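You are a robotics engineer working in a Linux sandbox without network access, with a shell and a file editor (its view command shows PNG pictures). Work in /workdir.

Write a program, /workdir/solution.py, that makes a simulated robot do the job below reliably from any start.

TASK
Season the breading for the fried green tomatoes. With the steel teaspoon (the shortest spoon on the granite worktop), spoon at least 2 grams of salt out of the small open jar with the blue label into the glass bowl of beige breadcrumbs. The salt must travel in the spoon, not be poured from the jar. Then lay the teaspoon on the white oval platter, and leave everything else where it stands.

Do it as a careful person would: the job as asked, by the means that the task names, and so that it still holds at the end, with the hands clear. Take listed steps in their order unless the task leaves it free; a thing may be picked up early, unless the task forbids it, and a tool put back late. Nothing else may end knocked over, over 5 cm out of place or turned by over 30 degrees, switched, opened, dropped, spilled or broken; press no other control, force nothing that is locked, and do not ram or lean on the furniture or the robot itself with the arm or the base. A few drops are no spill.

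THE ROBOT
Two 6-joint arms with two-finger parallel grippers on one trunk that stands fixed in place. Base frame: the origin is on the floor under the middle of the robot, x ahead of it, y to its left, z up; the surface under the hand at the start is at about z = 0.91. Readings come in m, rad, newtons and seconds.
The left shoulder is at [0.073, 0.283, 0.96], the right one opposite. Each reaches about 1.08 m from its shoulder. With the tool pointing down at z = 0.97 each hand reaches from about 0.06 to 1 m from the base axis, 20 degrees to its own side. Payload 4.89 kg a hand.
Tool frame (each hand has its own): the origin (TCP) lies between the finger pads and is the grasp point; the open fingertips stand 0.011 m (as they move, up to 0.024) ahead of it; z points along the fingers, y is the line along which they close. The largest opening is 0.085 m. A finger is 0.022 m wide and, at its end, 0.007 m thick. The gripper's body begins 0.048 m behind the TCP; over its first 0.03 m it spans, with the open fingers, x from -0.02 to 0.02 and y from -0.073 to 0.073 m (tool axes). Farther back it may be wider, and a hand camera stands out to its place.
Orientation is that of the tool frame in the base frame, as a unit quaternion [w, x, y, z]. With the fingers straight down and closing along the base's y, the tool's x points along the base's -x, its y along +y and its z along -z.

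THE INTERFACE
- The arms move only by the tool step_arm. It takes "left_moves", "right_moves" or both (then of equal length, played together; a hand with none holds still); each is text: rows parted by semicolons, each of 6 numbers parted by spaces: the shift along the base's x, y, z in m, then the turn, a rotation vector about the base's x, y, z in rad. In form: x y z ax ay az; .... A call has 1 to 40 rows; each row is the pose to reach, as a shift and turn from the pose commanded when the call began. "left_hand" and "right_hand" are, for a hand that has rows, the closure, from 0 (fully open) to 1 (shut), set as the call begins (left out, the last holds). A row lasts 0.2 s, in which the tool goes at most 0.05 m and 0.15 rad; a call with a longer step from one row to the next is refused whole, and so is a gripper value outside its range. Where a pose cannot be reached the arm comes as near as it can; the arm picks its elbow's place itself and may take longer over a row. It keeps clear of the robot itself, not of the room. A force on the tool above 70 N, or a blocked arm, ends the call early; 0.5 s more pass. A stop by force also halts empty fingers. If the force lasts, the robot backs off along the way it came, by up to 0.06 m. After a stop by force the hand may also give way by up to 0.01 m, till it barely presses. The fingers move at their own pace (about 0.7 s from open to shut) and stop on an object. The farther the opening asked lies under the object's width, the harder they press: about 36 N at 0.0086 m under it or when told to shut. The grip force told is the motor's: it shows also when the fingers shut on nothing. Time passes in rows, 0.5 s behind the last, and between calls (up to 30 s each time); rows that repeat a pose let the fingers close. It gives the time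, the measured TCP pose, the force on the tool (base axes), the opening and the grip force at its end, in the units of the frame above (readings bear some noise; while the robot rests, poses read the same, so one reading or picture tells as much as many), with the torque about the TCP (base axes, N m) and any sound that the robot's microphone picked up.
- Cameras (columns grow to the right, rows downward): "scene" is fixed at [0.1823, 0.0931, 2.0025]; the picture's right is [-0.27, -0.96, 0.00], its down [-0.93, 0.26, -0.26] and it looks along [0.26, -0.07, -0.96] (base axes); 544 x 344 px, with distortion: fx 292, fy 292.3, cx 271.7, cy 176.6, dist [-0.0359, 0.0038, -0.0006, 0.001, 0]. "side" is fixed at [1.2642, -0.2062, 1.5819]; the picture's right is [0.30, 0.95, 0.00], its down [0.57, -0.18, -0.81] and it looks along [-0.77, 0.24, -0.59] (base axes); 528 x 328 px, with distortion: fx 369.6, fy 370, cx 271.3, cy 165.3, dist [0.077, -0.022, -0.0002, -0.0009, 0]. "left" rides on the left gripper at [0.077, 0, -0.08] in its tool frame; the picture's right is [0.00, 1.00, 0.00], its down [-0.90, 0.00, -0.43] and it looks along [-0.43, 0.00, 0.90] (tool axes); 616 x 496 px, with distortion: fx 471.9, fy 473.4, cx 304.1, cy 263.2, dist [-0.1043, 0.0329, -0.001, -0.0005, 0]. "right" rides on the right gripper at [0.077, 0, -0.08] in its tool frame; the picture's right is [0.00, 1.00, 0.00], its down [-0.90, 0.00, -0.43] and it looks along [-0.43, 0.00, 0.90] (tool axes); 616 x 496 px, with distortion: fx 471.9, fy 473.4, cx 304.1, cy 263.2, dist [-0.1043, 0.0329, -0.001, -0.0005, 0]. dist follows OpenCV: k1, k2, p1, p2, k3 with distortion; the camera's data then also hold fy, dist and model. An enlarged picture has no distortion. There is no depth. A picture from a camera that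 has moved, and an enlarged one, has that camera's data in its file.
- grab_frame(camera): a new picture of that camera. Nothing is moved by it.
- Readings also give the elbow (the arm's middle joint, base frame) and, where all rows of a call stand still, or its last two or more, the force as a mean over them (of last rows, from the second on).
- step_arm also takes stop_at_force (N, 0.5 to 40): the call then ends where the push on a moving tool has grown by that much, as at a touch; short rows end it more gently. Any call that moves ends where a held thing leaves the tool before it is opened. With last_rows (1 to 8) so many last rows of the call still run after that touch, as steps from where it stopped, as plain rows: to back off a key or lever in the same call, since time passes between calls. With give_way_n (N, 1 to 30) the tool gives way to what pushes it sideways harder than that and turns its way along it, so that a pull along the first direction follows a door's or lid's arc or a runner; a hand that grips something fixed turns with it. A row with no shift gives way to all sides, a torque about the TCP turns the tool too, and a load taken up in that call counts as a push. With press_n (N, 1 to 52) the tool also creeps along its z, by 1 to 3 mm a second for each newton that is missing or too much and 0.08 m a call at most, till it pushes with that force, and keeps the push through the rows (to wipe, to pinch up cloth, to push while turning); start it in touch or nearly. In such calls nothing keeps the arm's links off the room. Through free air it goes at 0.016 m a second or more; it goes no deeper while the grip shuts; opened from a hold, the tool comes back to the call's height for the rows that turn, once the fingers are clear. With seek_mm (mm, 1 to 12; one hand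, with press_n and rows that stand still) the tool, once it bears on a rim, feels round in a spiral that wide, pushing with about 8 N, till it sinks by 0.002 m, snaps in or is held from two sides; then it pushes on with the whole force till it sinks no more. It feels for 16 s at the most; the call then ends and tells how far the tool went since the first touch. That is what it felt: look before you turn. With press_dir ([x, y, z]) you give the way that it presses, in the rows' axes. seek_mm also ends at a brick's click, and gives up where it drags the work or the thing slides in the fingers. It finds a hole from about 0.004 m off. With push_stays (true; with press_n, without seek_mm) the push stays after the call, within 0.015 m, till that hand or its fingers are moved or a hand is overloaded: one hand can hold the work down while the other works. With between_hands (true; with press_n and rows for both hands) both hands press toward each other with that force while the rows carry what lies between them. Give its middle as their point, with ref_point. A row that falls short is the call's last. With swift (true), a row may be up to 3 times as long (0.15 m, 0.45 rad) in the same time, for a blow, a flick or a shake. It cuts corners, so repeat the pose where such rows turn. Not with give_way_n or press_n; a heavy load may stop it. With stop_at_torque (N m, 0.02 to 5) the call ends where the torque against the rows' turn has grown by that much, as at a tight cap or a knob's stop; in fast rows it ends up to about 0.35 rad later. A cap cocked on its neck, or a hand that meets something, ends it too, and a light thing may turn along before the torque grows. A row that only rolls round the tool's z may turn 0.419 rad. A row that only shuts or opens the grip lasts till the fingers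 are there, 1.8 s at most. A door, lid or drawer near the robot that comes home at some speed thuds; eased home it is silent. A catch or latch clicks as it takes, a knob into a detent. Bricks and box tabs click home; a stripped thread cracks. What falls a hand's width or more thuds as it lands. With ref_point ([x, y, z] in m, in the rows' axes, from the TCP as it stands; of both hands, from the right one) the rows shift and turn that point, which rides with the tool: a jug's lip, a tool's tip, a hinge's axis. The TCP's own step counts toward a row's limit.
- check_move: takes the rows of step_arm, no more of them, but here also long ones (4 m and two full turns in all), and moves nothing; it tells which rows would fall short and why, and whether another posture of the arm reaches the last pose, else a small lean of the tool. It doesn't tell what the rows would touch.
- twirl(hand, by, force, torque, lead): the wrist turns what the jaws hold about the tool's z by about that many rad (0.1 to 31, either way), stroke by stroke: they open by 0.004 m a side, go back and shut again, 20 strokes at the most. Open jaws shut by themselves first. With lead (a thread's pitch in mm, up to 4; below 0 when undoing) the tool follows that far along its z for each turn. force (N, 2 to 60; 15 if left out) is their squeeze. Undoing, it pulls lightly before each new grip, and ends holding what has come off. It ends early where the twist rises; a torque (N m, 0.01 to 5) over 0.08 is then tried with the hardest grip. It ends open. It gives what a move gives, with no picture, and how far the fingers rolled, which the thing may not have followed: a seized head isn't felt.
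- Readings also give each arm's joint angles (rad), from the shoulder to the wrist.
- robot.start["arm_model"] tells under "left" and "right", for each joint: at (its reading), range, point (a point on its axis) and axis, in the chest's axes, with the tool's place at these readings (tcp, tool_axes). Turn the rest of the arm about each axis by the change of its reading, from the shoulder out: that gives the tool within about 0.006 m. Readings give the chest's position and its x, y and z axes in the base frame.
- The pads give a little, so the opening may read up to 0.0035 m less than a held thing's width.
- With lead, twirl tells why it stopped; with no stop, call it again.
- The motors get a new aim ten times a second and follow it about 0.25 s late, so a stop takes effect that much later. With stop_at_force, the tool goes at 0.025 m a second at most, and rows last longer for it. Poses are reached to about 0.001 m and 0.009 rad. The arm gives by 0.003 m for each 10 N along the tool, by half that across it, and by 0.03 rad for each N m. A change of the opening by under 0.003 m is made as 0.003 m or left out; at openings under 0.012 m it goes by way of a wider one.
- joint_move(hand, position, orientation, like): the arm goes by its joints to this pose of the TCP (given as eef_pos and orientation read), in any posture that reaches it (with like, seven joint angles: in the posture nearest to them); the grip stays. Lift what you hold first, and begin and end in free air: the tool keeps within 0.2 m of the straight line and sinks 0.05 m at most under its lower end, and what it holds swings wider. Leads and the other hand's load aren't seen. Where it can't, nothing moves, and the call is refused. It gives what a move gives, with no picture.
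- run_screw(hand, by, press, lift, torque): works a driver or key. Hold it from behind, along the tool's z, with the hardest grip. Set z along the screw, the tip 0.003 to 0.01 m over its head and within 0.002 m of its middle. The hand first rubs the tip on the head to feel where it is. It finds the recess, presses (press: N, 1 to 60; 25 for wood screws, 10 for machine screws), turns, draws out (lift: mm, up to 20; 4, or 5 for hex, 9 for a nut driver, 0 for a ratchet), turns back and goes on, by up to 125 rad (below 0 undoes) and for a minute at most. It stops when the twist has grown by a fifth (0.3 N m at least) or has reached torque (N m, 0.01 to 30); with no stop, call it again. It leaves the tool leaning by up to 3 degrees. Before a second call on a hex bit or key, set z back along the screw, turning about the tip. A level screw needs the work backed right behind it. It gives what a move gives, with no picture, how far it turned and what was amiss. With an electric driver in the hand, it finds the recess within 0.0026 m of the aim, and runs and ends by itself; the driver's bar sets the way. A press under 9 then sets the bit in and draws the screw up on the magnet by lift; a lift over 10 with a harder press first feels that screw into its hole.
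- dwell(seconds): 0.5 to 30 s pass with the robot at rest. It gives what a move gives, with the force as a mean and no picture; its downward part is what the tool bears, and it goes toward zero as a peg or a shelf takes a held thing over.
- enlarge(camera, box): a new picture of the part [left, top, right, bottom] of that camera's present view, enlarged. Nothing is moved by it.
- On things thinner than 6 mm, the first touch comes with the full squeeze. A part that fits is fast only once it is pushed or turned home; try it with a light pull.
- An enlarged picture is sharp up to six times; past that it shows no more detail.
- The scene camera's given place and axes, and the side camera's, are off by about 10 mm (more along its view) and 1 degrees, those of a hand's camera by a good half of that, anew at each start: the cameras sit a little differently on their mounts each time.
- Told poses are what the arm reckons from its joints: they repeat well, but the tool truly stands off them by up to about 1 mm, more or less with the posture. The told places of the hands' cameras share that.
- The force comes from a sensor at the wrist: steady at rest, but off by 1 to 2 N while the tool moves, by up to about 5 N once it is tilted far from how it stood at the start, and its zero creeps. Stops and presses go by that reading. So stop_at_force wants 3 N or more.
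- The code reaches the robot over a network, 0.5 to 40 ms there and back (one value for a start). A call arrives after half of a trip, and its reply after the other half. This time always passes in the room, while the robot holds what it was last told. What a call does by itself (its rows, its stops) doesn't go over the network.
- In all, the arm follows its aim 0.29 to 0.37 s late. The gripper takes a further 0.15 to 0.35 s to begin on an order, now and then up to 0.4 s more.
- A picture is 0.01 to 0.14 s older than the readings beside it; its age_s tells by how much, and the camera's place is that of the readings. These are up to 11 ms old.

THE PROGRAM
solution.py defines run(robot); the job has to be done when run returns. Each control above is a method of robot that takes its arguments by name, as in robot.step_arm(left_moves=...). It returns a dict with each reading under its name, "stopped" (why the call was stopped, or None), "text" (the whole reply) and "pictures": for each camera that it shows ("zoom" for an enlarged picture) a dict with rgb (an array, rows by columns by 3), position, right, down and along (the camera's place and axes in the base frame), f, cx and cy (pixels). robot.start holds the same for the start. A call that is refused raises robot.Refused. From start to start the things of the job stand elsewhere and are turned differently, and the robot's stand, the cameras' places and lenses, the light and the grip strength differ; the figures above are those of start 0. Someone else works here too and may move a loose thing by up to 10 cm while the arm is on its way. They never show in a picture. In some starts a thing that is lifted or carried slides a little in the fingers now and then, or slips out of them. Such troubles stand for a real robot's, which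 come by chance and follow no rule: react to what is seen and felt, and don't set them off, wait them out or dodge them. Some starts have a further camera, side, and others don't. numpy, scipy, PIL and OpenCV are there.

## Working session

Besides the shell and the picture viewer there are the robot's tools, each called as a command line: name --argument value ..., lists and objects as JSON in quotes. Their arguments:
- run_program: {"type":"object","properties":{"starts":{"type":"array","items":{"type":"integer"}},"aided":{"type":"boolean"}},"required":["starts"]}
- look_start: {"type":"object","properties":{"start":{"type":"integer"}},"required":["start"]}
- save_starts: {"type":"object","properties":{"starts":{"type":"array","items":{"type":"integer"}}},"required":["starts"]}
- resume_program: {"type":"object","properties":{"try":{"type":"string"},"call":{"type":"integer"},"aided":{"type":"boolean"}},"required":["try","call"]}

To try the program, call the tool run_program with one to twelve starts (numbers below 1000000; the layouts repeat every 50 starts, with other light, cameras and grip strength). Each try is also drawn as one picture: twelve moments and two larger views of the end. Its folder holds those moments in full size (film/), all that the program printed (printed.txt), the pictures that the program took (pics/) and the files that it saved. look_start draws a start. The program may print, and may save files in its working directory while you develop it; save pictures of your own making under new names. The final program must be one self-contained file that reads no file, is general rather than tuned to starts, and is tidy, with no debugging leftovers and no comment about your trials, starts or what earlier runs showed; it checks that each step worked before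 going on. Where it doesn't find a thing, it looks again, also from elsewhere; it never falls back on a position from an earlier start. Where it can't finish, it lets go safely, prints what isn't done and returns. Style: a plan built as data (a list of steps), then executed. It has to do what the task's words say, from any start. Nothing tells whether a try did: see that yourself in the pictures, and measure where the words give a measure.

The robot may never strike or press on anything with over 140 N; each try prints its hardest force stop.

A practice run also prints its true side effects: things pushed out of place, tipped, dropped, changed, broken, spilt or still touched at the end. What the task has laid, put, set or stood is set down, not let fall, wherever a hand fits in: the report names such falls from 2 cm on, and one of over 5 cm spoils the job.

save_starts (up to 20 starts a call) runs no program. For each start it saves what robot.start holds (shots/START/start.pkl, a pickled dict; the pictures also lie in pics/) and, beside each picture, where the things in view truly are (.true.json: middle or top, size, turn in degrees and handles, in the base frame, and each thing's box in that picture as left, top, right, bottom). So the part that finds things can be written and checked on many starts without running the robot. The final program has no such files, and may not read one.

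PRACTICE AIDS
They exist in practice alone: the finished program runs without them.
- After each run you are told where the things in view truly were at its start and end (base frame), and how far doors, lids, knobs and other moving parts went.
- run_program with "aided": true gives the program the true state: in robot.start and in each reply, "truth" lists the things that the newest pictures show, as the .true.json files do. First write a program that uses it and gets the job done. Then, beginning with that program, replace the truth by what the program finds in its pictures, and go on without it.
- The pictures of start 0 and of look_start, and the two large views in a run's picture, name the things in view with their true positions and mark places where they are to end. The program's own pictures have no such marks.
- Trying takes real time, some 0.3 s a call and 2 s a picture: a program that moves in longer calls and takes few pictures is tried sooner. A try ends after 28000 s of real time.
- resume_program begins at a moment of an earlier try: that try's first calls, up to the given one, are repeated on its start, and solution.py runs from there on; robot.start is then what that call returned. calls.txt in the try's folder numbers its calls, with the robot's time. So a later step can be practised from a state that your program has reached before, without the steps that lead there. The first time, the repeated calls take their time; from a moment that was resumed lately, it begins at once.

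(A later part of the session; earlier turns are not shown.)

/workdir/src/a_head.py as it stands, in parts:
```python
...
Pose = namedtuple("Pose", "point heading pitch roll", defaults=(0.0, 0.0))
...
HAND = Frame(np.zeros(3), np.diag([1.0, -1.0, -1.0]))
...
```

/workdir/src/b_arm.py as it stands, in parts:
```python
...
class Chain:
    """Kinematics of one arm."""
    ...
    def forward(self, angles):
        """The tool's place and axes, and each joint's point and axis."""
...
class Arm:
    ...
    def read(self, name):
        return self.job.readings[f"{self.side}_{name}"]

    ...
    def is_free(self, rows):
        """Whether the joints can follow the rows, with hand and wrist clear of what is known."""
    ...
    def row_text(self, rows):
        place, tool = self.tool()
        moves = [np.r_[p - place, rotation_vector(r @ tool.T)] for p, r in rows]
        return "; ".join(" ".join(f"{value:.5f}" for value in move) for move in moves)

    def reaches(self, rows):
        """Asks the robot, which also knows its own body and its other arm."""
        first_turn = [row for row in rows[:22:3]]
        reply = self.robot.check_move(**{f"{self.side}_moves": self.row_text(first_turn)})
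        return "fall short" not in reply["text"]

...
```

```bash
cd /workdir && ls && cat src/a_head.py src/b_arm.py
```

```text
dev_common.py
exp1.py
exp2.py
exp3.py
exp4.py
exp5.py
exp6.py
exp7.py
expc.py
geo0.py
kin0.py
lib0.py
mont.py
pics
runs
shots
solution.py
src
start0
t1.py
t2.py
t3.py
t4.py
t5.py
t6.py
tab.py
v
"""Spoon salt from the open jar into the bowl of breadcrumbs, then lay the teaspoon on the platter.

One hand does the work and finds everything with its own camera; the other waits high up.
Lengths are in metres. Headings, pitches and rolls are in degrees.
"""
from collections import namedtuple

import cv2
import numpy as np
from scipy import ndimage
from scipy.optimize import least_squares
from scipy.spatial.transform import Rotation

# ------------------------------------------------------------------ the things

WORKTOP_Z = 0.91

# The teaspoon as it lies: distance from the tip, half width, height of the upper edge.
SPOON_SHAPE = np.array([
    [0, 3.0, 9.8], [2, 6.2, 9.7], [6, 9.0, 9.6], [11, 11.7, 9.6], [16, 13.4, 9.7],
    [21, 14.3, 9.8], [26, 14.5, 9.9], [31, 13.9, 10.0], [36, 12.1, 10.2], [41, 8.7, 10.6],
    [44, 4.9, 11.2], [47, 2.6, 12.2], [52, 2.1, 13.0], [60, 2.2, 12.3], [70, 2.5, 10.4],
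    [80, 2.9, 8.2], [90, 3.4, 6.1], [100, 3.8, 4.0], [110, 4.1, 2.4], [120, 4.3, 1.5],
    [130, 4.4, 1.4], [137, 3.8, 2.0], [140, 1.0, 2.4]]) / 1000
SPOON_LENGTH = 0.14
SPOON_BOWL_LENGTH = 0.045
SPOON_TIP_HEIGHT = 0.0096

JAR_RADIUS, JAR_HEIGHT, JAR_RING_HEIGHT = 0.030, 0.064, 0.0475
BOWL_RADIUS, BOWL_HEIGHT = 0.102, 0.092
CRUMBS_RADIUS, CRUMBS_HEIGHT = 0.070, 0.03
PLATTER_AXES, PLATTER_HEIGHT = (0.18, 0.123), 0.028

UP = np.array([0.0, 0.0, 1.0])


class Trouble(Exception):
    """A step did not work."""


class Dropped(Trouble):
    """The spoon has left the fingers."""


# ------------------------------------------------------------------ geometry

# Where a frame is to stand: x along the heading and z up, then pitched down and rolled.
Pose = namedtuple("Pose", "point heading pitch roll", defaults=(0.0, 0.0))
# A frame that rides on the tool: its origin and axes in the tool's frame.
Frame = namedtuple("Frame", "origin axes")
# An upright cylinder that the hand keeps out of.
Obstacle = namedtuple("Obstacle", "centre radius top")


def attitude(heading, pitch=0.0, roll=0.0):
    return Rotation.from_euler("ZYX", [heading, pitch, roll], degrees=True).as_matrix()


def ahead(heading):
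    return attitude(heading)[:, 0]


def bearing(start, end):
    return np.degrees(np.arctan2(end[1] - start[1], end[0] - start[0]))


def at_height(point, z):
    return np.array([point[0], point[1], z])


def gap(a, b):
    """Distance between two points, seen from above."""
    return np.hypot(a[0] - b[0], a[1] - b[1])


def rotation_vector(matrix):
    return Rotation.from_matrix(matrix).as_rotvec()


# Pitch 0 has the fingers straight down and the camera on the heading's side of them.
HAND = Frame(np.zeros(3), np.diag([1.0, -1.0, -1.0]))


def grip_frame(distance, lean):
    """The spoon's tip frame when the fingers stand on the worktop that far from the tip."""
    axes = HAND.axes @ attitude(0, lean)
    fingertip = np.array([-0.011 * np.sign(lean), 0.0, 0.024])
    return Frame(fingertip + axes @ [distance, 0.0, SPOON_TIP_HEIGHT], axes)


# ------------------------------------------------------------------ the arms

class Chain:
    """Kinematics of one arm."""

    TURNING = [0, 1, 3, 4, 5, 6]

    def __init__(self, start, side):
        model = start["arm_model"][side]
        chest = np.array(start["chest position"])
        self.zero = np.array(model["at"])[self.TURNING]
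        self.points = np.array(model["point"])[self.TURNING] + chest
        axes = np.array(model["axis"])[self.TURNING]
        self.axes = axes / np.linalg.norm(axes, axis=1, keepdims=True)
        self.tcp = np.array(model["tcp"]) + chest
        self.tool = Rotation.from_matrix(np.array(model["tool_axes"]).T).as_matrix()
        self.low, self.high = (np.array(model["range"])[self.TURNING] + [0.04, -0.04]).T
        # Turned farther out, the shoulder would meet the worktop; leaning back, the elbow the room.
        self.low[:3] = np.maximum(self.low[:3], [-0.1, -0.85, 0.3])
        self.low[4], self.high[4] = 0.3, np.pi - 0.3

    def forward(self, angles):
        """The tool's place and axes, and each joint's point and axis."""
        turns = Rotation.from_rotvec(self.axes * (angles - self.zero)[:, None]).as_matrix()
        turned, shift, points, axes = np.eye(3), np.zeros(3), [], []
        for point, axis, turn in zip(self.points, self.axes, turns):
            points.append(turned @ point + shift)
            axes.append(turned @ axis)
            shift = shift + turned @ (point - turn @ point)
            turned = turned @ turn
        return turned @ self.tcp + shift, turned @ self.tool, np.array(points), np.array(axes)

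    def solve(self, place, tool, angles):
        """Joint angles near the given ones that reach the pose, or None."""
        for _ in range(20):
            now, now_tool, points, axes = self.forward(angles)
            error = np.r_[place - now, 0.3 * rotation_vector(tool @ now_tool.T)]
            if np.linalg.norm(error) < 5e-4:
                return angles
            jacobian = np.vstack([np.cross(axes, now - points).T, 0.3 * axes.T])
            step = np.linalg.solve(jacobian.T @ jacobian + 1e-5 * np.eye(6), jacobian.T @ error)
            angles = angles + step * min(1.0, 0.3 / np.abs(step).max())
        return None


def hand_hull():
    """Points on the half-open hand and its camera, in the tool's frame."""
    sections = [(0.011, 0.027, 0.010), (0.015, 0.046, -0.027), (0.017, 0.058, -0.05),
                (0.018, 0.068, -0.075), (0.03, 0.03, -0.107), (0.03, 0.03, -0.18)]
    points = [(i * x, j * y, z) for x, y, z in sections for i in (-1, 1) for j in (-1, 0, 1)]
    points += [(x, y, z) for x, z in ((-0.056, -0.088), (0.087, -0.088), (0.098, -0.11))
               for y in (-0.017, 0.017)]
    return np.array(points)


class Arm:
    """One arm: plans straight paths for a frame on its tool, checks them and moves along them."""

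    HULL = hand_hull()
    WRIST_RADIUS = 0.06

    def __init__(self, job, side):
        self.job, self.robot, self.side = job, job.robot, side
        self.chain = Chain(self.robot.start, side)
        self.eye = Eye(self)

    def read(self, name):
        return self.job.readings[f"{self.side}_{name}"]

    def tool(self):
        w, x, y, z = self.read("orientation")
        return np.array(self.read("eef_pos")), Rotation.from_quat([x, y, z, w]).as_matrix()

    def where(self, frame):
        place, tool = self.tool()
        angles = Rotation.from_matrix(tool @ frame.axes).as_euler("ZYX", degrees=True)
        return Pose(place + tool @ frame.origin, *angles)

    def outward(self, point):
        """The heading from this arm's foot to a point."""
        return bearing(self.chain.points[0], point)

    def plan(self, frame, poses, step=0.04, turn=7.0):
        """Tool poses, one a row, through the given poses; None if no way round is free."""
        start = self.where(frame)
        windings = sorted(range(-720, 721, 360), key=lambda w: abs(poses[0].heading + w - start.heading))
        for winding in windings[:2]:
            wound = [pose._replace(heading=pose.heading + winding) for pose in poses]
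            rows = self.rows_through(frame, [start] + wound, step, turn)
            if self.is_free(rows):
                return rows
        return None

    @staticmethod
    def rows_through(frame, poses, step, turn):
        def tool_at(values):
            tool = attitude(*values[3:]) @ frame.axes.T
            return values[:3] - tool @ frame.origin, tool

        rows = []
        keys = [np.r_[pose.point, pose[1:]] for pose in poses]
        for a, b in zip(keys, keys[1:]):
            fine = [tool_at(a + (b - a) * t) for t in np.linspace(0, 1, 13)]
            shift = max(np.linalg.norm(q[0] - p[0]) for p, q in zip(fine, fine[1:]))
            swing = max(np.linalg.norm(rotation_vector(q[1] @ p[1].T)) for p, q in zip(fine, fine[1:]))
            travel = max(12 * shift, np.linalg.norm((b - a)[:3]))
            count = int(np.ceil(max(travel / step, 12 * np.degrees(swing) / turn, 1)))
            rows += [tool_at(a + (b - a) * k / count) for k in range(1, count + 1)]
        return rows

    def is_free(self, rows):
        """Whether the joints can follow the rows, with hand and wrist clear of what is known."""
        angles = np.array(self.read("joint angles"))[Chain.TURNING]
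        low, high = np.minimum(self.chain.low, angles - 0.01), np.maximum(self.chain.high, angles + 0.01)
        room = min(0.004, self.room(*self.tool(), angles) - 0.001)
        for place, tool in rows:
            reached = self.chain.solve(place, tool, angles)
            if reached is None or np.abs(reached - angles).max() > 0.5:
                return False
            angles = reached
            if (angles < low).any() or (angles > high).any() or self.room(place, tool, angles) < room:
                return False
        return True

    def room(self, place, tool, angles):
        """The least distance from the hand and the wrist to an obstacle."""
        wrist = self.chain.forward(angles)[2][3:]
        wrist = np.vstack([wrist, place - 0.242 * tool[:, 2]])
        points = np.vstack([place + self.HULL @ tool.T, wrist])
        radii = np.r_[np.zeros(len(self.HULL)), np.full(len(wrist), self.WRIST_RADIUS)]
        least = wrist[:, 2].min() - self.WRIST_RADIUS - self.job.worktop - PLATTER_HEIGHT
        for obstacle in self.job.obstacles.values():
            beside = np.linalg.norm(points[:, :2] - obstacle.centre[:2], axis=1) - obstacle.radius
            least = min(least, (np.maximum(beside, points[:, 2] - obstacle.top) - radii).min())
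        return least

    def row_text(self, rows):
        place, tool = self.tool()
        moves = [np.r_[p - place, rotation_vector(r @ tool.T)] for p, r in rows]
        return "; ".join(" ".join(f"{value:.5f}" for value in move) for move in moves)

    def reaches(self, rows):
        """Asks the robot, which also knows its own body and its other arm."""
        first_turn = [row for row in rows[:22:3]]
        reply = self.robot.check_move(**{f"{self.side}_moves": self.row_text(first_turn)})
        return "fall short" not in reply["text"]

    def follow(self, rows, closure=None, touch=None, settle=2):
        """Runs the rows. With touch (N), returns whether a touch ended them."""
        for part in np.array_split(np.arange(len(rows)), -(-len(rows) // self.rows_per_call(rows))):
            chunk = [rows[i] for i in part]
            order = {f"{self.side}_moves": self.row_text(chunk + chunk[-1:] * (0 if touch else settle))}
            if closure is not None:
                order[f"{self.side}_hand"] = closure
            if touch:
                order["stop_at_force"] = touch
            self.job.readings = reply = self.robot.step_arm(**order)
            self.job.check_grip(self)
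            if reply["stopped"] and touch:
                return True
            if reply["stopped"]:
                raise Trouble(f"the {self.side} arm was stopped: {reply['stopped']}")
            if np.linalg.norm(self.tool()[0] - chunk[-1][0]) > 0.008:
                raise Trouble(f"the {self.side} arm fell short of its aim")
        return False

    @staticmethod
    def rows_per_call(rows):
        """So many rows that one call turns the tool by well under half a turn."""
        turns = [np.linalg.norm(rotation_vector(b[1] @ a[1].T)) for a, b in zip(rows, rows[1:])]
        return int(min(37, 2.8 / max(turns + [0.01])))

    def move(self, frame, poses, step=0.04, turn=7.0, **how):
        rows = self.plan(frame, poses, step, turn)
        if rows is None:
            raise Trouble(f"the {self.side} arm finds no free way")
        return self.follow(rows, **how)

    def by_way_of(self, frame, pose, height):
        """Poses that rise to a height, cross over and come down to the given pose."""
        start = self.where(frame)
        height = max(height, pose.point[2])
        poses = [pose._replace(point=at_height(pose.point, height)), pose]
        if start.point[2] < height - 0.01:
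            return [start._replace(point=at_height(start.point, height))], poses
        return [], poses

    def rise(self, frame, height, step=0.02):
        start = self.where(frame)
        if start.point[2] < height - 0.005:
            self.move(frame, [start._replace(point=at_height(start.point, height))], step, settle=0)

    def set_fingers(self, closure):
        self.follow([self.tool()], closure=closure)
```

```bash
cd /workdir && cat src/c_eye.py dev_common.py exp7.py && cat runs/009_start1/printed.txt && cat runs/009_start1/calls.txt | cut -c1-300
```

```text
# ------------------------------------------------------------------ pictures

class View:
    """A picture with its camera's geometry."""

    def __init__(self, picture, mount_error):
        self.picture = picture
        self.rgb = np.asarray(picture["rgb"], np.float32)
        self.focal = np.array([picture["f"], picture.get("fy", picture["f"])])
        self.middle = np.array([picture["cx"], picture["cy"]])
        self.lens = np.array(picture.get("dist", np.zeros(5)), float)
        self.place(mount_error)

    def place(self, mount_error):
        told = np.column_stack([self.picture[name] for name in ("right", "down", "along")])
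        self.origin = self.picture["position"] + told @ mount_error[:3]
        self.axes = (Rotation.from_matrix(told) * Rotation.from_rotvec(mount_error[3:])).as_matrix()

    def project(self, points):
        """Pixels of points in the base frame; far off the picture for those out of view."""
        local = (points - self.origin) @ self.axes
        x, y = np.moveaxis(local[..., :2] / np.maximum(local[..., 2:], 1e-6), -1, 0)
        x, y = np.clip(x, -1.2, 1.2), np.clip(y, -1.2, 1.2)
        k1, k2, p1, p2, k3 = self.lens
        r = x * x + y * y
        gain = 1 + r * (k1 + r * (k2 + r * k3))
        bent = np.stack([x * gain + 2 * p1 * x * y + p2 * (r + 2 * x * x),
                         y * gain + 2 * p2 * x * y + p1 * (r + 2 * y * y)], -1)
        return bent * self.focal + self.middle

    def on_level(self, pixels, z):
        """Where the rays through the pixels meet a level plane."""
        bent = ((pixels - self.middle) / self.focal).reshape(-1, 1, 2)
        straight = cv2.undistortPoints(bent, np.eye(3), self.lens).reshape(-1, 2)
        rays = np.c_[straight, np.ones(len(straight))] @ self.axes.T
        return self.origin + rays * ((z - self.origin[2]) / rays[:, 2:])

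    def sees(self, points, border=2):
        pixels = self.project(points)
        size = np.array(self.rgb.shape[1::-1])
        return ((pixels >= border) & (pixels <= size - 1 - border)).all(-1)

    def sample(self, points, image=None):
        """An image's values at a two-dimensional array of points."""
        pixels = self.project(points).astype(np.float32)
        return cv2.remap(self.rgb if image is None else image, pixels[..., 0], pixels[..., 1],
                         cv2.INTER_LINEAR, borderMode=cv2.BORDER_REPLICATE)

    def from_above(self, z, cell, centre=None, half=0.45):
        """A map of the level z (rows along x, columns along y): colours, what is seen, points."""
        if centre is None:
            centre = self.on_level(np.array(self.rgb.shape[1::-1]) / 2, z)[0]
        steps = np.arange(-half, half, cell)
        x, y = np.meshgrid(centre[0] + steps, centre[1] + steps, indexing="ij")
        points = np.stack([x, y, np.full_like(x, z)], -1)
        seen = self.sees(points)
        if seen.any():
            box = ndimage.find_objects(seen.astype(int))[0]
            points, seen = points[box], seen[box]
        pixels_per_cell = cell * self.focal[0] / np.linalg.norm(at_height(centre, z) - self.origin)
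        image = cv2.GaussianBlur(self.rgb, (0, 0), 0.4 * pixels_per_cell) if pixels_per_cell > 1.5 else None
        return self.sample(points, image), seen, points


class Eye:
    """A hand's camera, and the error of its mount once that is measured."""

    def __init__(self, arm):
        self.arm = arm
        self.mount_error = np.zeros(6)
        self.calibrated = False
        self.first = arm.robot.start["pictures"][arm.side]
        view = View(self.first, self.mount_error)
        place, tool = arm.tool()
        self.origin, self.axes = tool.T @ (view.origin - place), tool.T @ view.axes
        # Pitch 0 looks straight down, with the heading at the top of the picture.
        self.frame = Frame(self.origin, np.column_stack([-self.axes[:, 1], -self.axes[:, 0], -self.axes[:, 2]]))

    def take(self):
        return View(self.arm.robot.grab_frame(camera=self.arm.side)["pictures"][self.arm.side], self.mount_error)

    def enlarge(self, points, margin):
        """An enlarged picture of the given points and that many pixels round them."""
        place, tool = self.arm.tool()
        right, down, along = (tool @ self.axes).T
        now = dict(self.first, position=place + tool @ self.origin, right=right, down=down, along=along)
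        view = View(now, self.mount_error)
        pixels, size = view.project(points), np.array(view.rgb.shape[1::-1])
        corners = np.r_[np.clip(pixels.min(0) - margin, 0, size - 40), np.clip(pixels.max(0) + margin, 40, size)]
        reply = self.arm.robot.enlarge(camera=self.arm.side, box=[int(c) for c in corners])
        return View(reply["pictures"]["zoom"], self.mount_error)

    def tool_of(self, view):
        """The tool's pose when the picture was taken."""
        told = View(view.picture, np.zeros(6))
        tool = told.axes @ self.axes.T
        return told.origin - tool @ self.origin, tool

    def look_at(self, target, distance, aims):
        """Brings the camera to the first of the aims (heading, pitch) that it can reach."""
        for heading, pitch in aims:
            pose = Pose(target + distance * attitude(heading, pitch)[:, 2], heading, pitch)
            rows = self.arm.plan(self.frame, [pose])
            if rows:
                self.arm.follow(rows)
                return True
        return False


import pickle
def truth(job,name):
    for t in job.robot.truth:
        if t['name']==name:return t
class Spy:
    def __init__(s,robot): s.r=robot;s.start=robot.start;s.Refused=robot.Refused;s.truth=list(robot.start.get('truth') or []);s.n=0;s.tag=''
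    def __getattr__(s,name):
        f=getattr(s.r,name)
        def g(**kw):
            r=f(**kw);s.n+=1
            if r.get('truth'):
                names={t['name'] for t in r['truth']}
                s.truth=list(r['truth'])+[t for t in s.truth if t['name'] not in names]
            if r.get('pictures'):
                pickle.dump(dict(pic=list(r['pictures'].values())[0],truth=s.truth,tag=s.tag,readings={k:v for k,v in s.job.readings.items() if k not in('pictures','truth','text')},mount=[a.eye.mount_error for a in s.job.arms.values()],worktop=s.job.worktop),open(f'p{s.n:03d}_{s.tag}.pkl','wb'))
            if r.get('stopped') and 'as much as was asked' not in r['stopped']:print('STOP',s.n,r['stopped'])
            if r.get('sound') : print('SOUND',s.n,r['sound'])
            return r
        return g
class Job:
    def __init__(s,robot):
        s.robot=robot;robot.job=s;s.readings=robot.start;s.worktop=0.91;s.obstacles={}
        s.arms={k:Arm(s,k) for k in('left','right')}
    def check_grip(s,arm):pass
def inhand(J,A,G,label):
    t=truth(J,'teaspoon');P=A.where(G)
    c=P.point+attitude(*P[1:])@[-0.07,0,-0.0026]
    d=attitude(*P[1:]).T@(np.array(t['centre'])-c)
    print(label,'t=%.0f'%J.readings['t'],'off mm',np.round(d*1000,1),'tilt',t['tilt'],'vs %.1f'%P.pitch,'w',A.read('gripper_width'),A.read('grip_force'),'jar',truth(J,'salt jar')['centre'])
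def run(robot):
    robot=Spy(robot);J=Job(robot);A=J.arms['left'];B=J.arms['right'];E=A.eye
    B.rise(HAND,1.28,0.04);B.move(HAND,[Pose(np.array([0.42,-0.275,1.52]),180,45)])
    print(B.read('joint angles'))
    A.rise(HAND,1.22,0.04)
    for i,(x,y) in enumerate([(0.78,0.12),(0.36,0.24),(0.38,-0.14)]):
        tgt=np.array([x,y,0.91]);robot.tag=f'survey{i}'
        o=A.outward(tgt)
        print(E.look_at(tgt,0.45,[(h,p) for p in([0,15,30] if i else [20,35]) for h in(180,135,90,45)]),np.round(A.where(E.frame)[1:]),A.read('joint angles'));E.take()
    t=truth(J,'teaspoon');sp=at_height(t['centre'],0.91)
    spot=np.array([0.37,-0.13,0.91])
    for i,(h,p,d) in enumerate([(210,-10,0.3),(140,25,0.25),(70,-15,0.3),(0,10,0.25)]):
        robot.tag=f'cal{i}';print(E.look_at(spot,d,[(h,p)]));E.take()
    t=truth(J,'teaspoon');h=t['yaw'];tip=at_height(t['centre'],0.91+SPOON_TIP_HEIGHT)+0.07*ahead(h)
    G=grip_frame(0.092,30)
    A.move(G,[Pose(tip+[0,0,0.11]+0.03*ahead(h)*0,h)],closure=0.7);robot.tag='above';E.take()
    t=truth(J,'teaspoon');h=t['yaw'];tip=at_height(t['centre'],0.91+SPOON_TIP_HEIGHT)+0.07*ahead(h)
    A.move(G,[Pose(tip+[0,0,0.1],h),Pose(tip+[0,0,0.02],h)],step=0.02);robot.tag='near';E.take()
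    A.move(G,[Pose(tip+[0,0,0.004],h)],step=0.01)
    print(A.move(G,[Pose(tip-[0,0,0.005],h)],step=0.001,touch=4),A.where(G).point-tip)
    P=A.where(G);A.move(G,[P._replace(point=P.point+[0,0,0.001])]);A.set_fingers(1)
    def zoom(tag):
        robot.tag=tag;P=A.where(G);R=attitude(*P[1:])
        E.enlarge(P.point+np.array([[0,0,0],[-0.07,0,0],[-0.02,0.015,0],[-0.02,-0.015,0]])@R.T,25);inhand(J,A,G,tag)
    zoom('shut');A.rise(G,1.02);zoom('lift')
    jar=np.array(truth(J,'salt jar')['centre']);H=20
    def P(u,z,th):return Pose(at_height(jar,0.91+z/1000)+u/1000*ahead(H),H,th)
    A.move(G,[P(22,110,0)]);zoom('overjar');robot.tag='overjarfull';E.take()
    jar=np.array(truth(J,'salt jar')['centre'])
    A.move(G,[P(-2,70,75)]);zoom('steep')
    A.move(G,[P(-2,28,75)],step=0.008)
    A.move(G,[P(-1,8,73),P(10,7,62),P(21,8,54)],step=0.003,turn=2.5);zoom('swept')
    A.move(G,[P(21.5,20,46),P(21.5,30,38),P(21.5,40,29),P(21.5,50,19),P(21.5,60,10),P(21.5,80,-5)],step=0.004,turn=3);zoom('loaded')
    A.rise(G,1.03)
    bowl=np.array(truth(J,'crumb bowl')['centre'])
    A.move(G,[Pose(at_height(bowl,1.04),20,-5)],step=0.025);zoom('overbowl');robot.tag='overbowlfull';E.take()
    A.move(G,[Pose(at_height(bowl,1.0),30,20,-20),Pose(at_height(bowl,0.985),50,65,-70)],turn=5)
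    A.move(G,[Pose(at_height(bowl,1.0),30,20,-20),Pose(at_height(bowl,1.04),20,0)]);zoom('empty')
    pl=np.array(truth(J,'serving platter')['centre']);tip=at_height(pl,0.93)+[0,0.05,0]
    A.move(G,[Pose(tip+[0,0,0.15],90)]);zoom('overplatter');robot.tag='overplatterfull';E.take()
    A.move(G,[Pose(tip+[0,0,0.01],90)],step=0.02)
    print(A.move(G,[Pose(tip-[0,0,0.02],90)],step=0.002,touch=4),A.where(G).point)
    A.set_fingers(0.7);A.rise(G,1.05);robot.tag='laid';E.take()
[0.052, -0.387, 0.0, 1.204, 1.599, 1.602, 0.038]
True [180.  35.  -0.] [0.302, 0.222, 0.0, 1.19, 1.562, 1.621, 0.3]
True [-180.    0.    0.] [0.105, -0.012, 0.0, 1.243, 0.792, 1.525, 0.096]
Traceback (most recent call last):
  File "solution.py", line 433, in run
    print(E.look_at(tgt,0.45,[(h,p) for p in([0,15,30] if i else [20,35]) for h in(180,135,90,45)]),np.round(A.where(E.frame)[1:]),A.read('joint angles'));E.take()
          ~~~~~~~~~^^^^^^^^^^^^^^^^^^^^^^^^^^^^^^^^^^^^^^^^^^^^^^^^^^^^^^^^^^^^^^^^^^^^^^^^^^^^^^^^
  File "solution.py", line 391, in look_at
    self.arm.follow(rows)
    ~~~~~~~~~~~~~~~^^^^^^
  File "solution.py", line 254, in follow
    raise Trouble(f"the {self.side} arm fell short of its aim")
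<run_path>.Trouble: the left arm fell short of its aim
1 1.5 s step_arm
2 3.9 s step_arm
3 4.9 s step_arm
4 6.8 s step_arm
5 6.8 s grab_frame
6 9.3 s step_arm
7 9.3 s grab_frame
8 13.6 s step_arm
```

```bash
cd /workdir && ls runs/009_start1 runs/009_start1/film; cat runs/009_start1/*.txt | tail -30 | cut -c1-600; cat kin0.py | head -60
```

```text
runs/009_start1:
calls.txt
film
film.png
p005_survey0.pkl
p007_survey1.pkl
pics
printed.txt
solution.py

runs/009_start1/film:
00_0s.png
01_0s.png
02_7s.png
03_7s.png
04_7s.png
05_7s.png
06_14s.png
07_14s.png
08_14s.png
09_14s.png
10_14s.png
11_14s.png
1 1.5 s step_arm
2 3.9 s step_arm
3 4.9 s step_arm
4 6.8 s step_arm
5 6.8 s grab_frame
6 9.3 s step_arm
7 9.3 s grab_frame
8 13.6 s step_arm
[0.052, -0.387, 0.0, 1.204, 1.599, 1.602, 0.038]
True [180.  35.  -0.] [0.302, 0.222, 0.0, 1.19, 1.562, 1.621, 0.3]
True [-180.    0.    0.] [0.105, -0.012, 0.0, 1.243, 0.792, 1.525, 0.096]
Traceback (most recent call last):
  File "solution.py", line 433, in run
    print(E.look_at(tgt,0.45,[(h,p) for p in([0,15,30] if i else [20,35]) for h in(180,135,90,45)]),np.round(A.where(E.frame)[1:]),A.read('joint angles'));E.take()
          ~~~~~~~~~^^^^^^^^^^^^^^^^^^^^^^^^^^^^^^^^^^^^^^^^^^^^^^^^^^^^^^^^^^^^^^^^^^^^^^^^^^^^^^^^
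  File "solution.py", line 391, in look_at
    self.arm.follow(rows)
    ~~~~~~~~~~~~~~~^^^^^^
  File "solution.py", line 254, in follow
    raise Trouble(f"the {self.side} arm fell short of its aim")
<run_path>.Trouble: the left arm fell short of its aim
class Kin:
    def __init__(s,start,side):
        m=start['arm_model'][side]; k=[0,1,3,4,5,6]
        s.at=np.array(m['at'])[k]; s.rng=np.array(m['range'])[k]
        s.o=np.array(start['chest position'])
        s.pt=np.array(m['point'])[k]+s.o; s.ax=np.array([unit(m['axis'][i]) for i in k])
        s.tcp=np.array(m['tcp'])+s.o; s.R0=Rot.from_matrix(np.array(m['tool_axes']).T).as_matrix()
        s.K=[np.array([[0,-a[2],a[1]],[a[2],0,-a[0]],[-a[1],a[0],0]]) for a in s.ax]
    def fk(s,q):
        R=np.eye(3);t=np.zeros(3);P=[];A=[]
        for i in range(6):
            P.append(R@s.pt[i]+t);A.append(R@s.ax[i])
            d=q[i]-s.at[i];K=s.K[i]
            Ri=np.eye(3)+np.sin(d)*K+(1-np.cos(d))*K@K
            t=t+R@(s.pt[i]-Ri@s.pt[i]);R=R@Ri
        return R@s.tcp+t,R@s.R0,np.array(P),np.array(A)
    def ik(s,p,R,q):
        q=np.array(q,float)
        for it in range(40):
            pc,Rc,P,A=s.fk(q)
            e=np.r_[p-pc,Rot.from_matrix(R@Rc.T).as_rotvec()*0.3]
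            if np.linalg.norm(e)<2e-4:return q
            J=np.vstack([np.cross(A,pc-P).T,A.T*0.3])
            dq=np.linalg.solve(J.T@J+1e-5*np.eye(6),J.T@e)
            q+=dq*min(1,0.3/np.abs(dq).max())
        return None
def joints(r,side): return np.array(r[side+'_joint angles'])[[0,1,3,4,5,6]]
```

View /workdir/runs/009_start1/film.png

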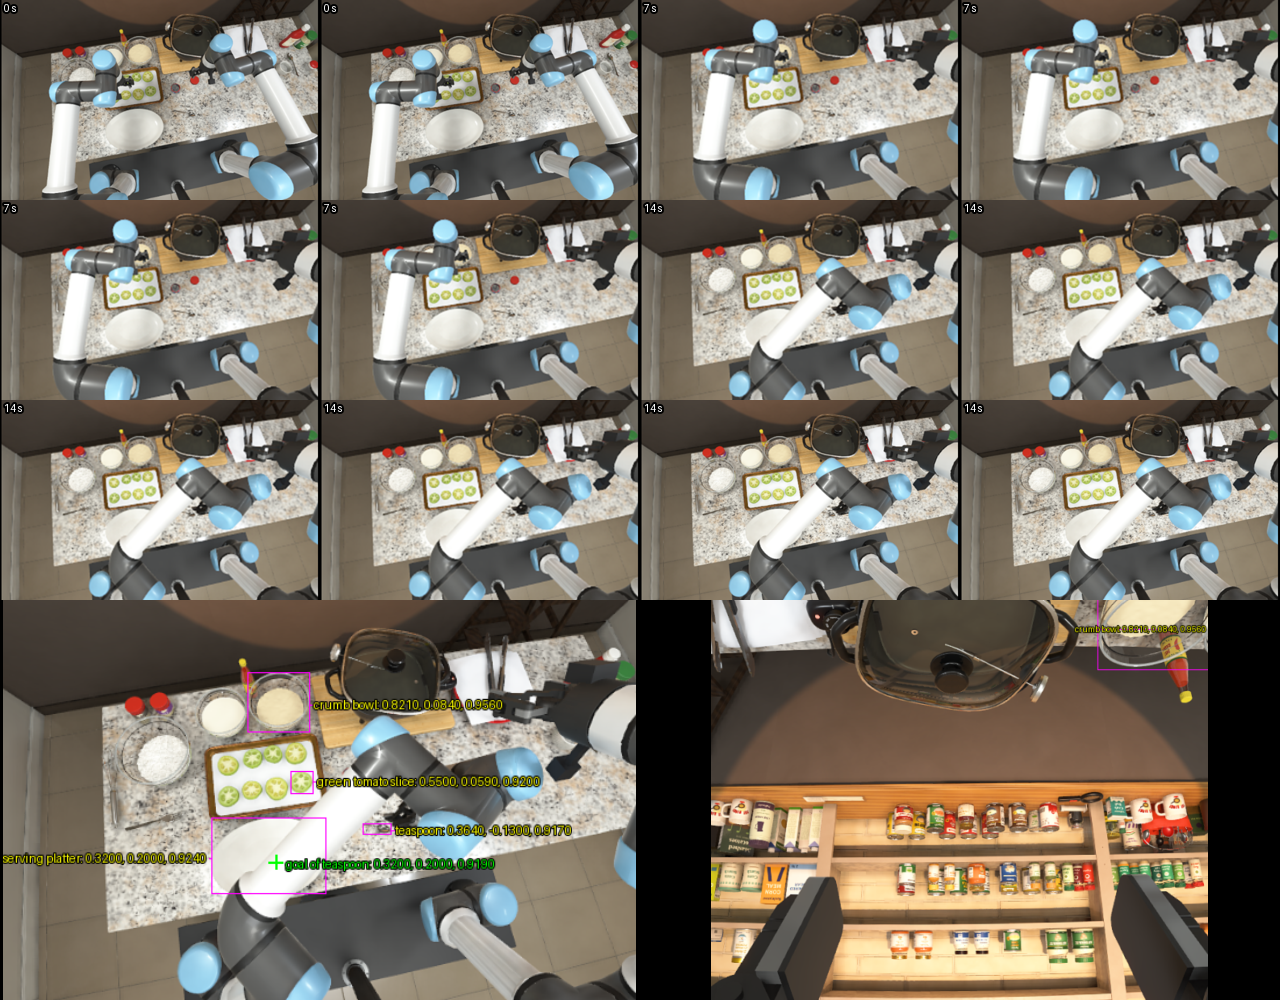

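```bash
cd /workdir && cat > t7.py <<'E'
import pickle,numpy as np
exec(open('src/a_head.py').read());exec(open('src/b_arm.py').read())
st=pickle.load(open('shots/1/start.pkl','rb'))
C=Chain(st,'right')
np.set_printoptions(precision=3,suppress=True)
for q in [[0.05,-0.39,1.2,1.6,1.6,0.04],[0,-0.4,0.8,1.0,1.57,0],[0,-0.4,0.75,1.4,1.57,0],[0,-0.45,0.9,1.9,0.6,0],[0,-0.45,0.9,1.9,2.5,0],[0,-0.45,0.9,1.0,2.5,0],[0,-0.45,0.9,1.0,0.6,0]]:
    p,R,P,A=C.forward(np.array(q,float))
    print(q,'tcp',p,'z',R[:,2],'hpr',Rotation.from_matrix(R@HAND.axes).as_euler('ZYX',degrees=True)); print(P[2:].round(2).tolist())
E
python3 t7.py
```

```text
[0.05, -0.39, 1.2, 1.6, 1.6, 0.04] tcp [ 0.418 -0.275  1.524] z [ 0.711  0.006 -0.704] hpr [179.607  45.285  -0.644]
[[-0.1, -0.42, 1.35], [0.18, -0.41, 1.62], [0.18, -0.28, 1.62], [0.32, -0.28, 1.62]]
[0, -0.4, 0.8, 1.0, 1.57, 0] tcp [ 0.266 -0.286  1.569] z [ 0.565  0.001 -0.825] hpr [179.999  34.378  -0.048]
[[-0.11, -0.41, 1.35], [0.05, -0.41, 1.71], [0.05, -0.29, 1.71], [0.19, -0.29, 1.69]]
[0, -0.4, 0.75, 1.4, 1.57, 0] tcp [ 0.289 -0.286  1.686] z [ 0.867  0.001 -0.498] hpr [179.997  60.161  -0.051]
[[-0.11, -0.41, 1.35], [0.03, -0.41, 1.72], [0.03, -0.29, 1.72], [0.17, -0.29, 1.76]]
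[0, -0.45, 0.9, 1.9, 0.6, 0] tcp [ 0.193 -0.086  1.778] z [ 0.56   0.825 -0.068] hpr [179.967  83.075 -55.658]
[[-0.12, -0.41, 1.34], [0.05, -0.41, 1.7], [0.05, -0.29, 1.7], [0.11, -0.2, 1.79]]
[0, -0.45, 0.9, 1.9, 2.5, 0] tcp [ 0.202 -0.48   1.777] z [ 0.594 -0.801 -0.072] hpr [-179.991   83.08    53.245]
[[-0.12, -0.41, 1.34], [0.05, -0.41, 1.7], [0.05, -0.29, 1.7], [0.12, -0.37, 1.79]]
[0, -0.45, 0.9, 1.0, 2.5, 0] tcp [ 0.207 -0.48   1.624] z [ 0.313 -0.801 -0.51 ] hpr [-179.996   31.514   53.24 ]
[[-0.12, -0.41, 1.34], [0.05, -0.41, 1.7], [0.05, -0.29, 1.7], [0.16, -0.37, 1.7]]
[0, -0.45, 0.9, 1.0, 0.6, 0] tcp [ 0.202 -0.086  1.631] z [ 0.295  0.825 -0.481] hpr [179.998  31.509 -55.625]
[[-0.12, -0.41, 1.34], [0.05, -0.41, 1.7], [0.05, -0.29, 1.7], [0.16, -0.2, 1.7]]
```

View /workdir/start0/pics/000_side.png

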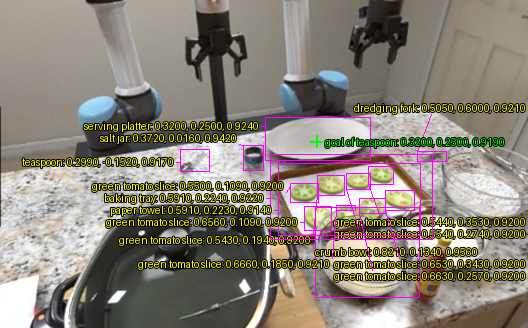

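```bash
cd /workdir && python3 - <<'E'
s=open('src/b_arm.py').read()
s=s.replace("            if self.is_free(rows):\n","            if self.is_free(rows) and self.reaches(rows):\n")
s=s.replace('''        first_turn = [row for row in rows[:22:3]]
        reply = self.robot.check_move(**{f"{self.side}_moves": self.row_text(first_turn)})
''','''        some = rows[::-1][::len(rows) // 40 + 1][::-1]
        reply = self.robot.check_move(**{f"{self.side}_moves": self.row_text(some)})
''')
open('src/b_arm.py','w').write(s)
s=open('exp7.py').read()
s=s.replace("Pose(np.array([0.42,-0.275,1.52]),180,45)","Pose(np.array([0.24,-0.42,1.61]),180,38,36)")
open('exp7.py','w').write(s)
s=open('dev_common.py').read()
s=s.replace("            if r.get('sound')","            if name=='check_move' and 'fall short' in r['text']:print('CHECK',s.n,r['text'][:300])\n            if r.get('sound')")
open('dev_common.py','w').write(s)
E
cat src/a_head.py src/b_arm.py src/c_eye.py dev_common.py exp7.py > solution.py
```

```text
(no output)
```

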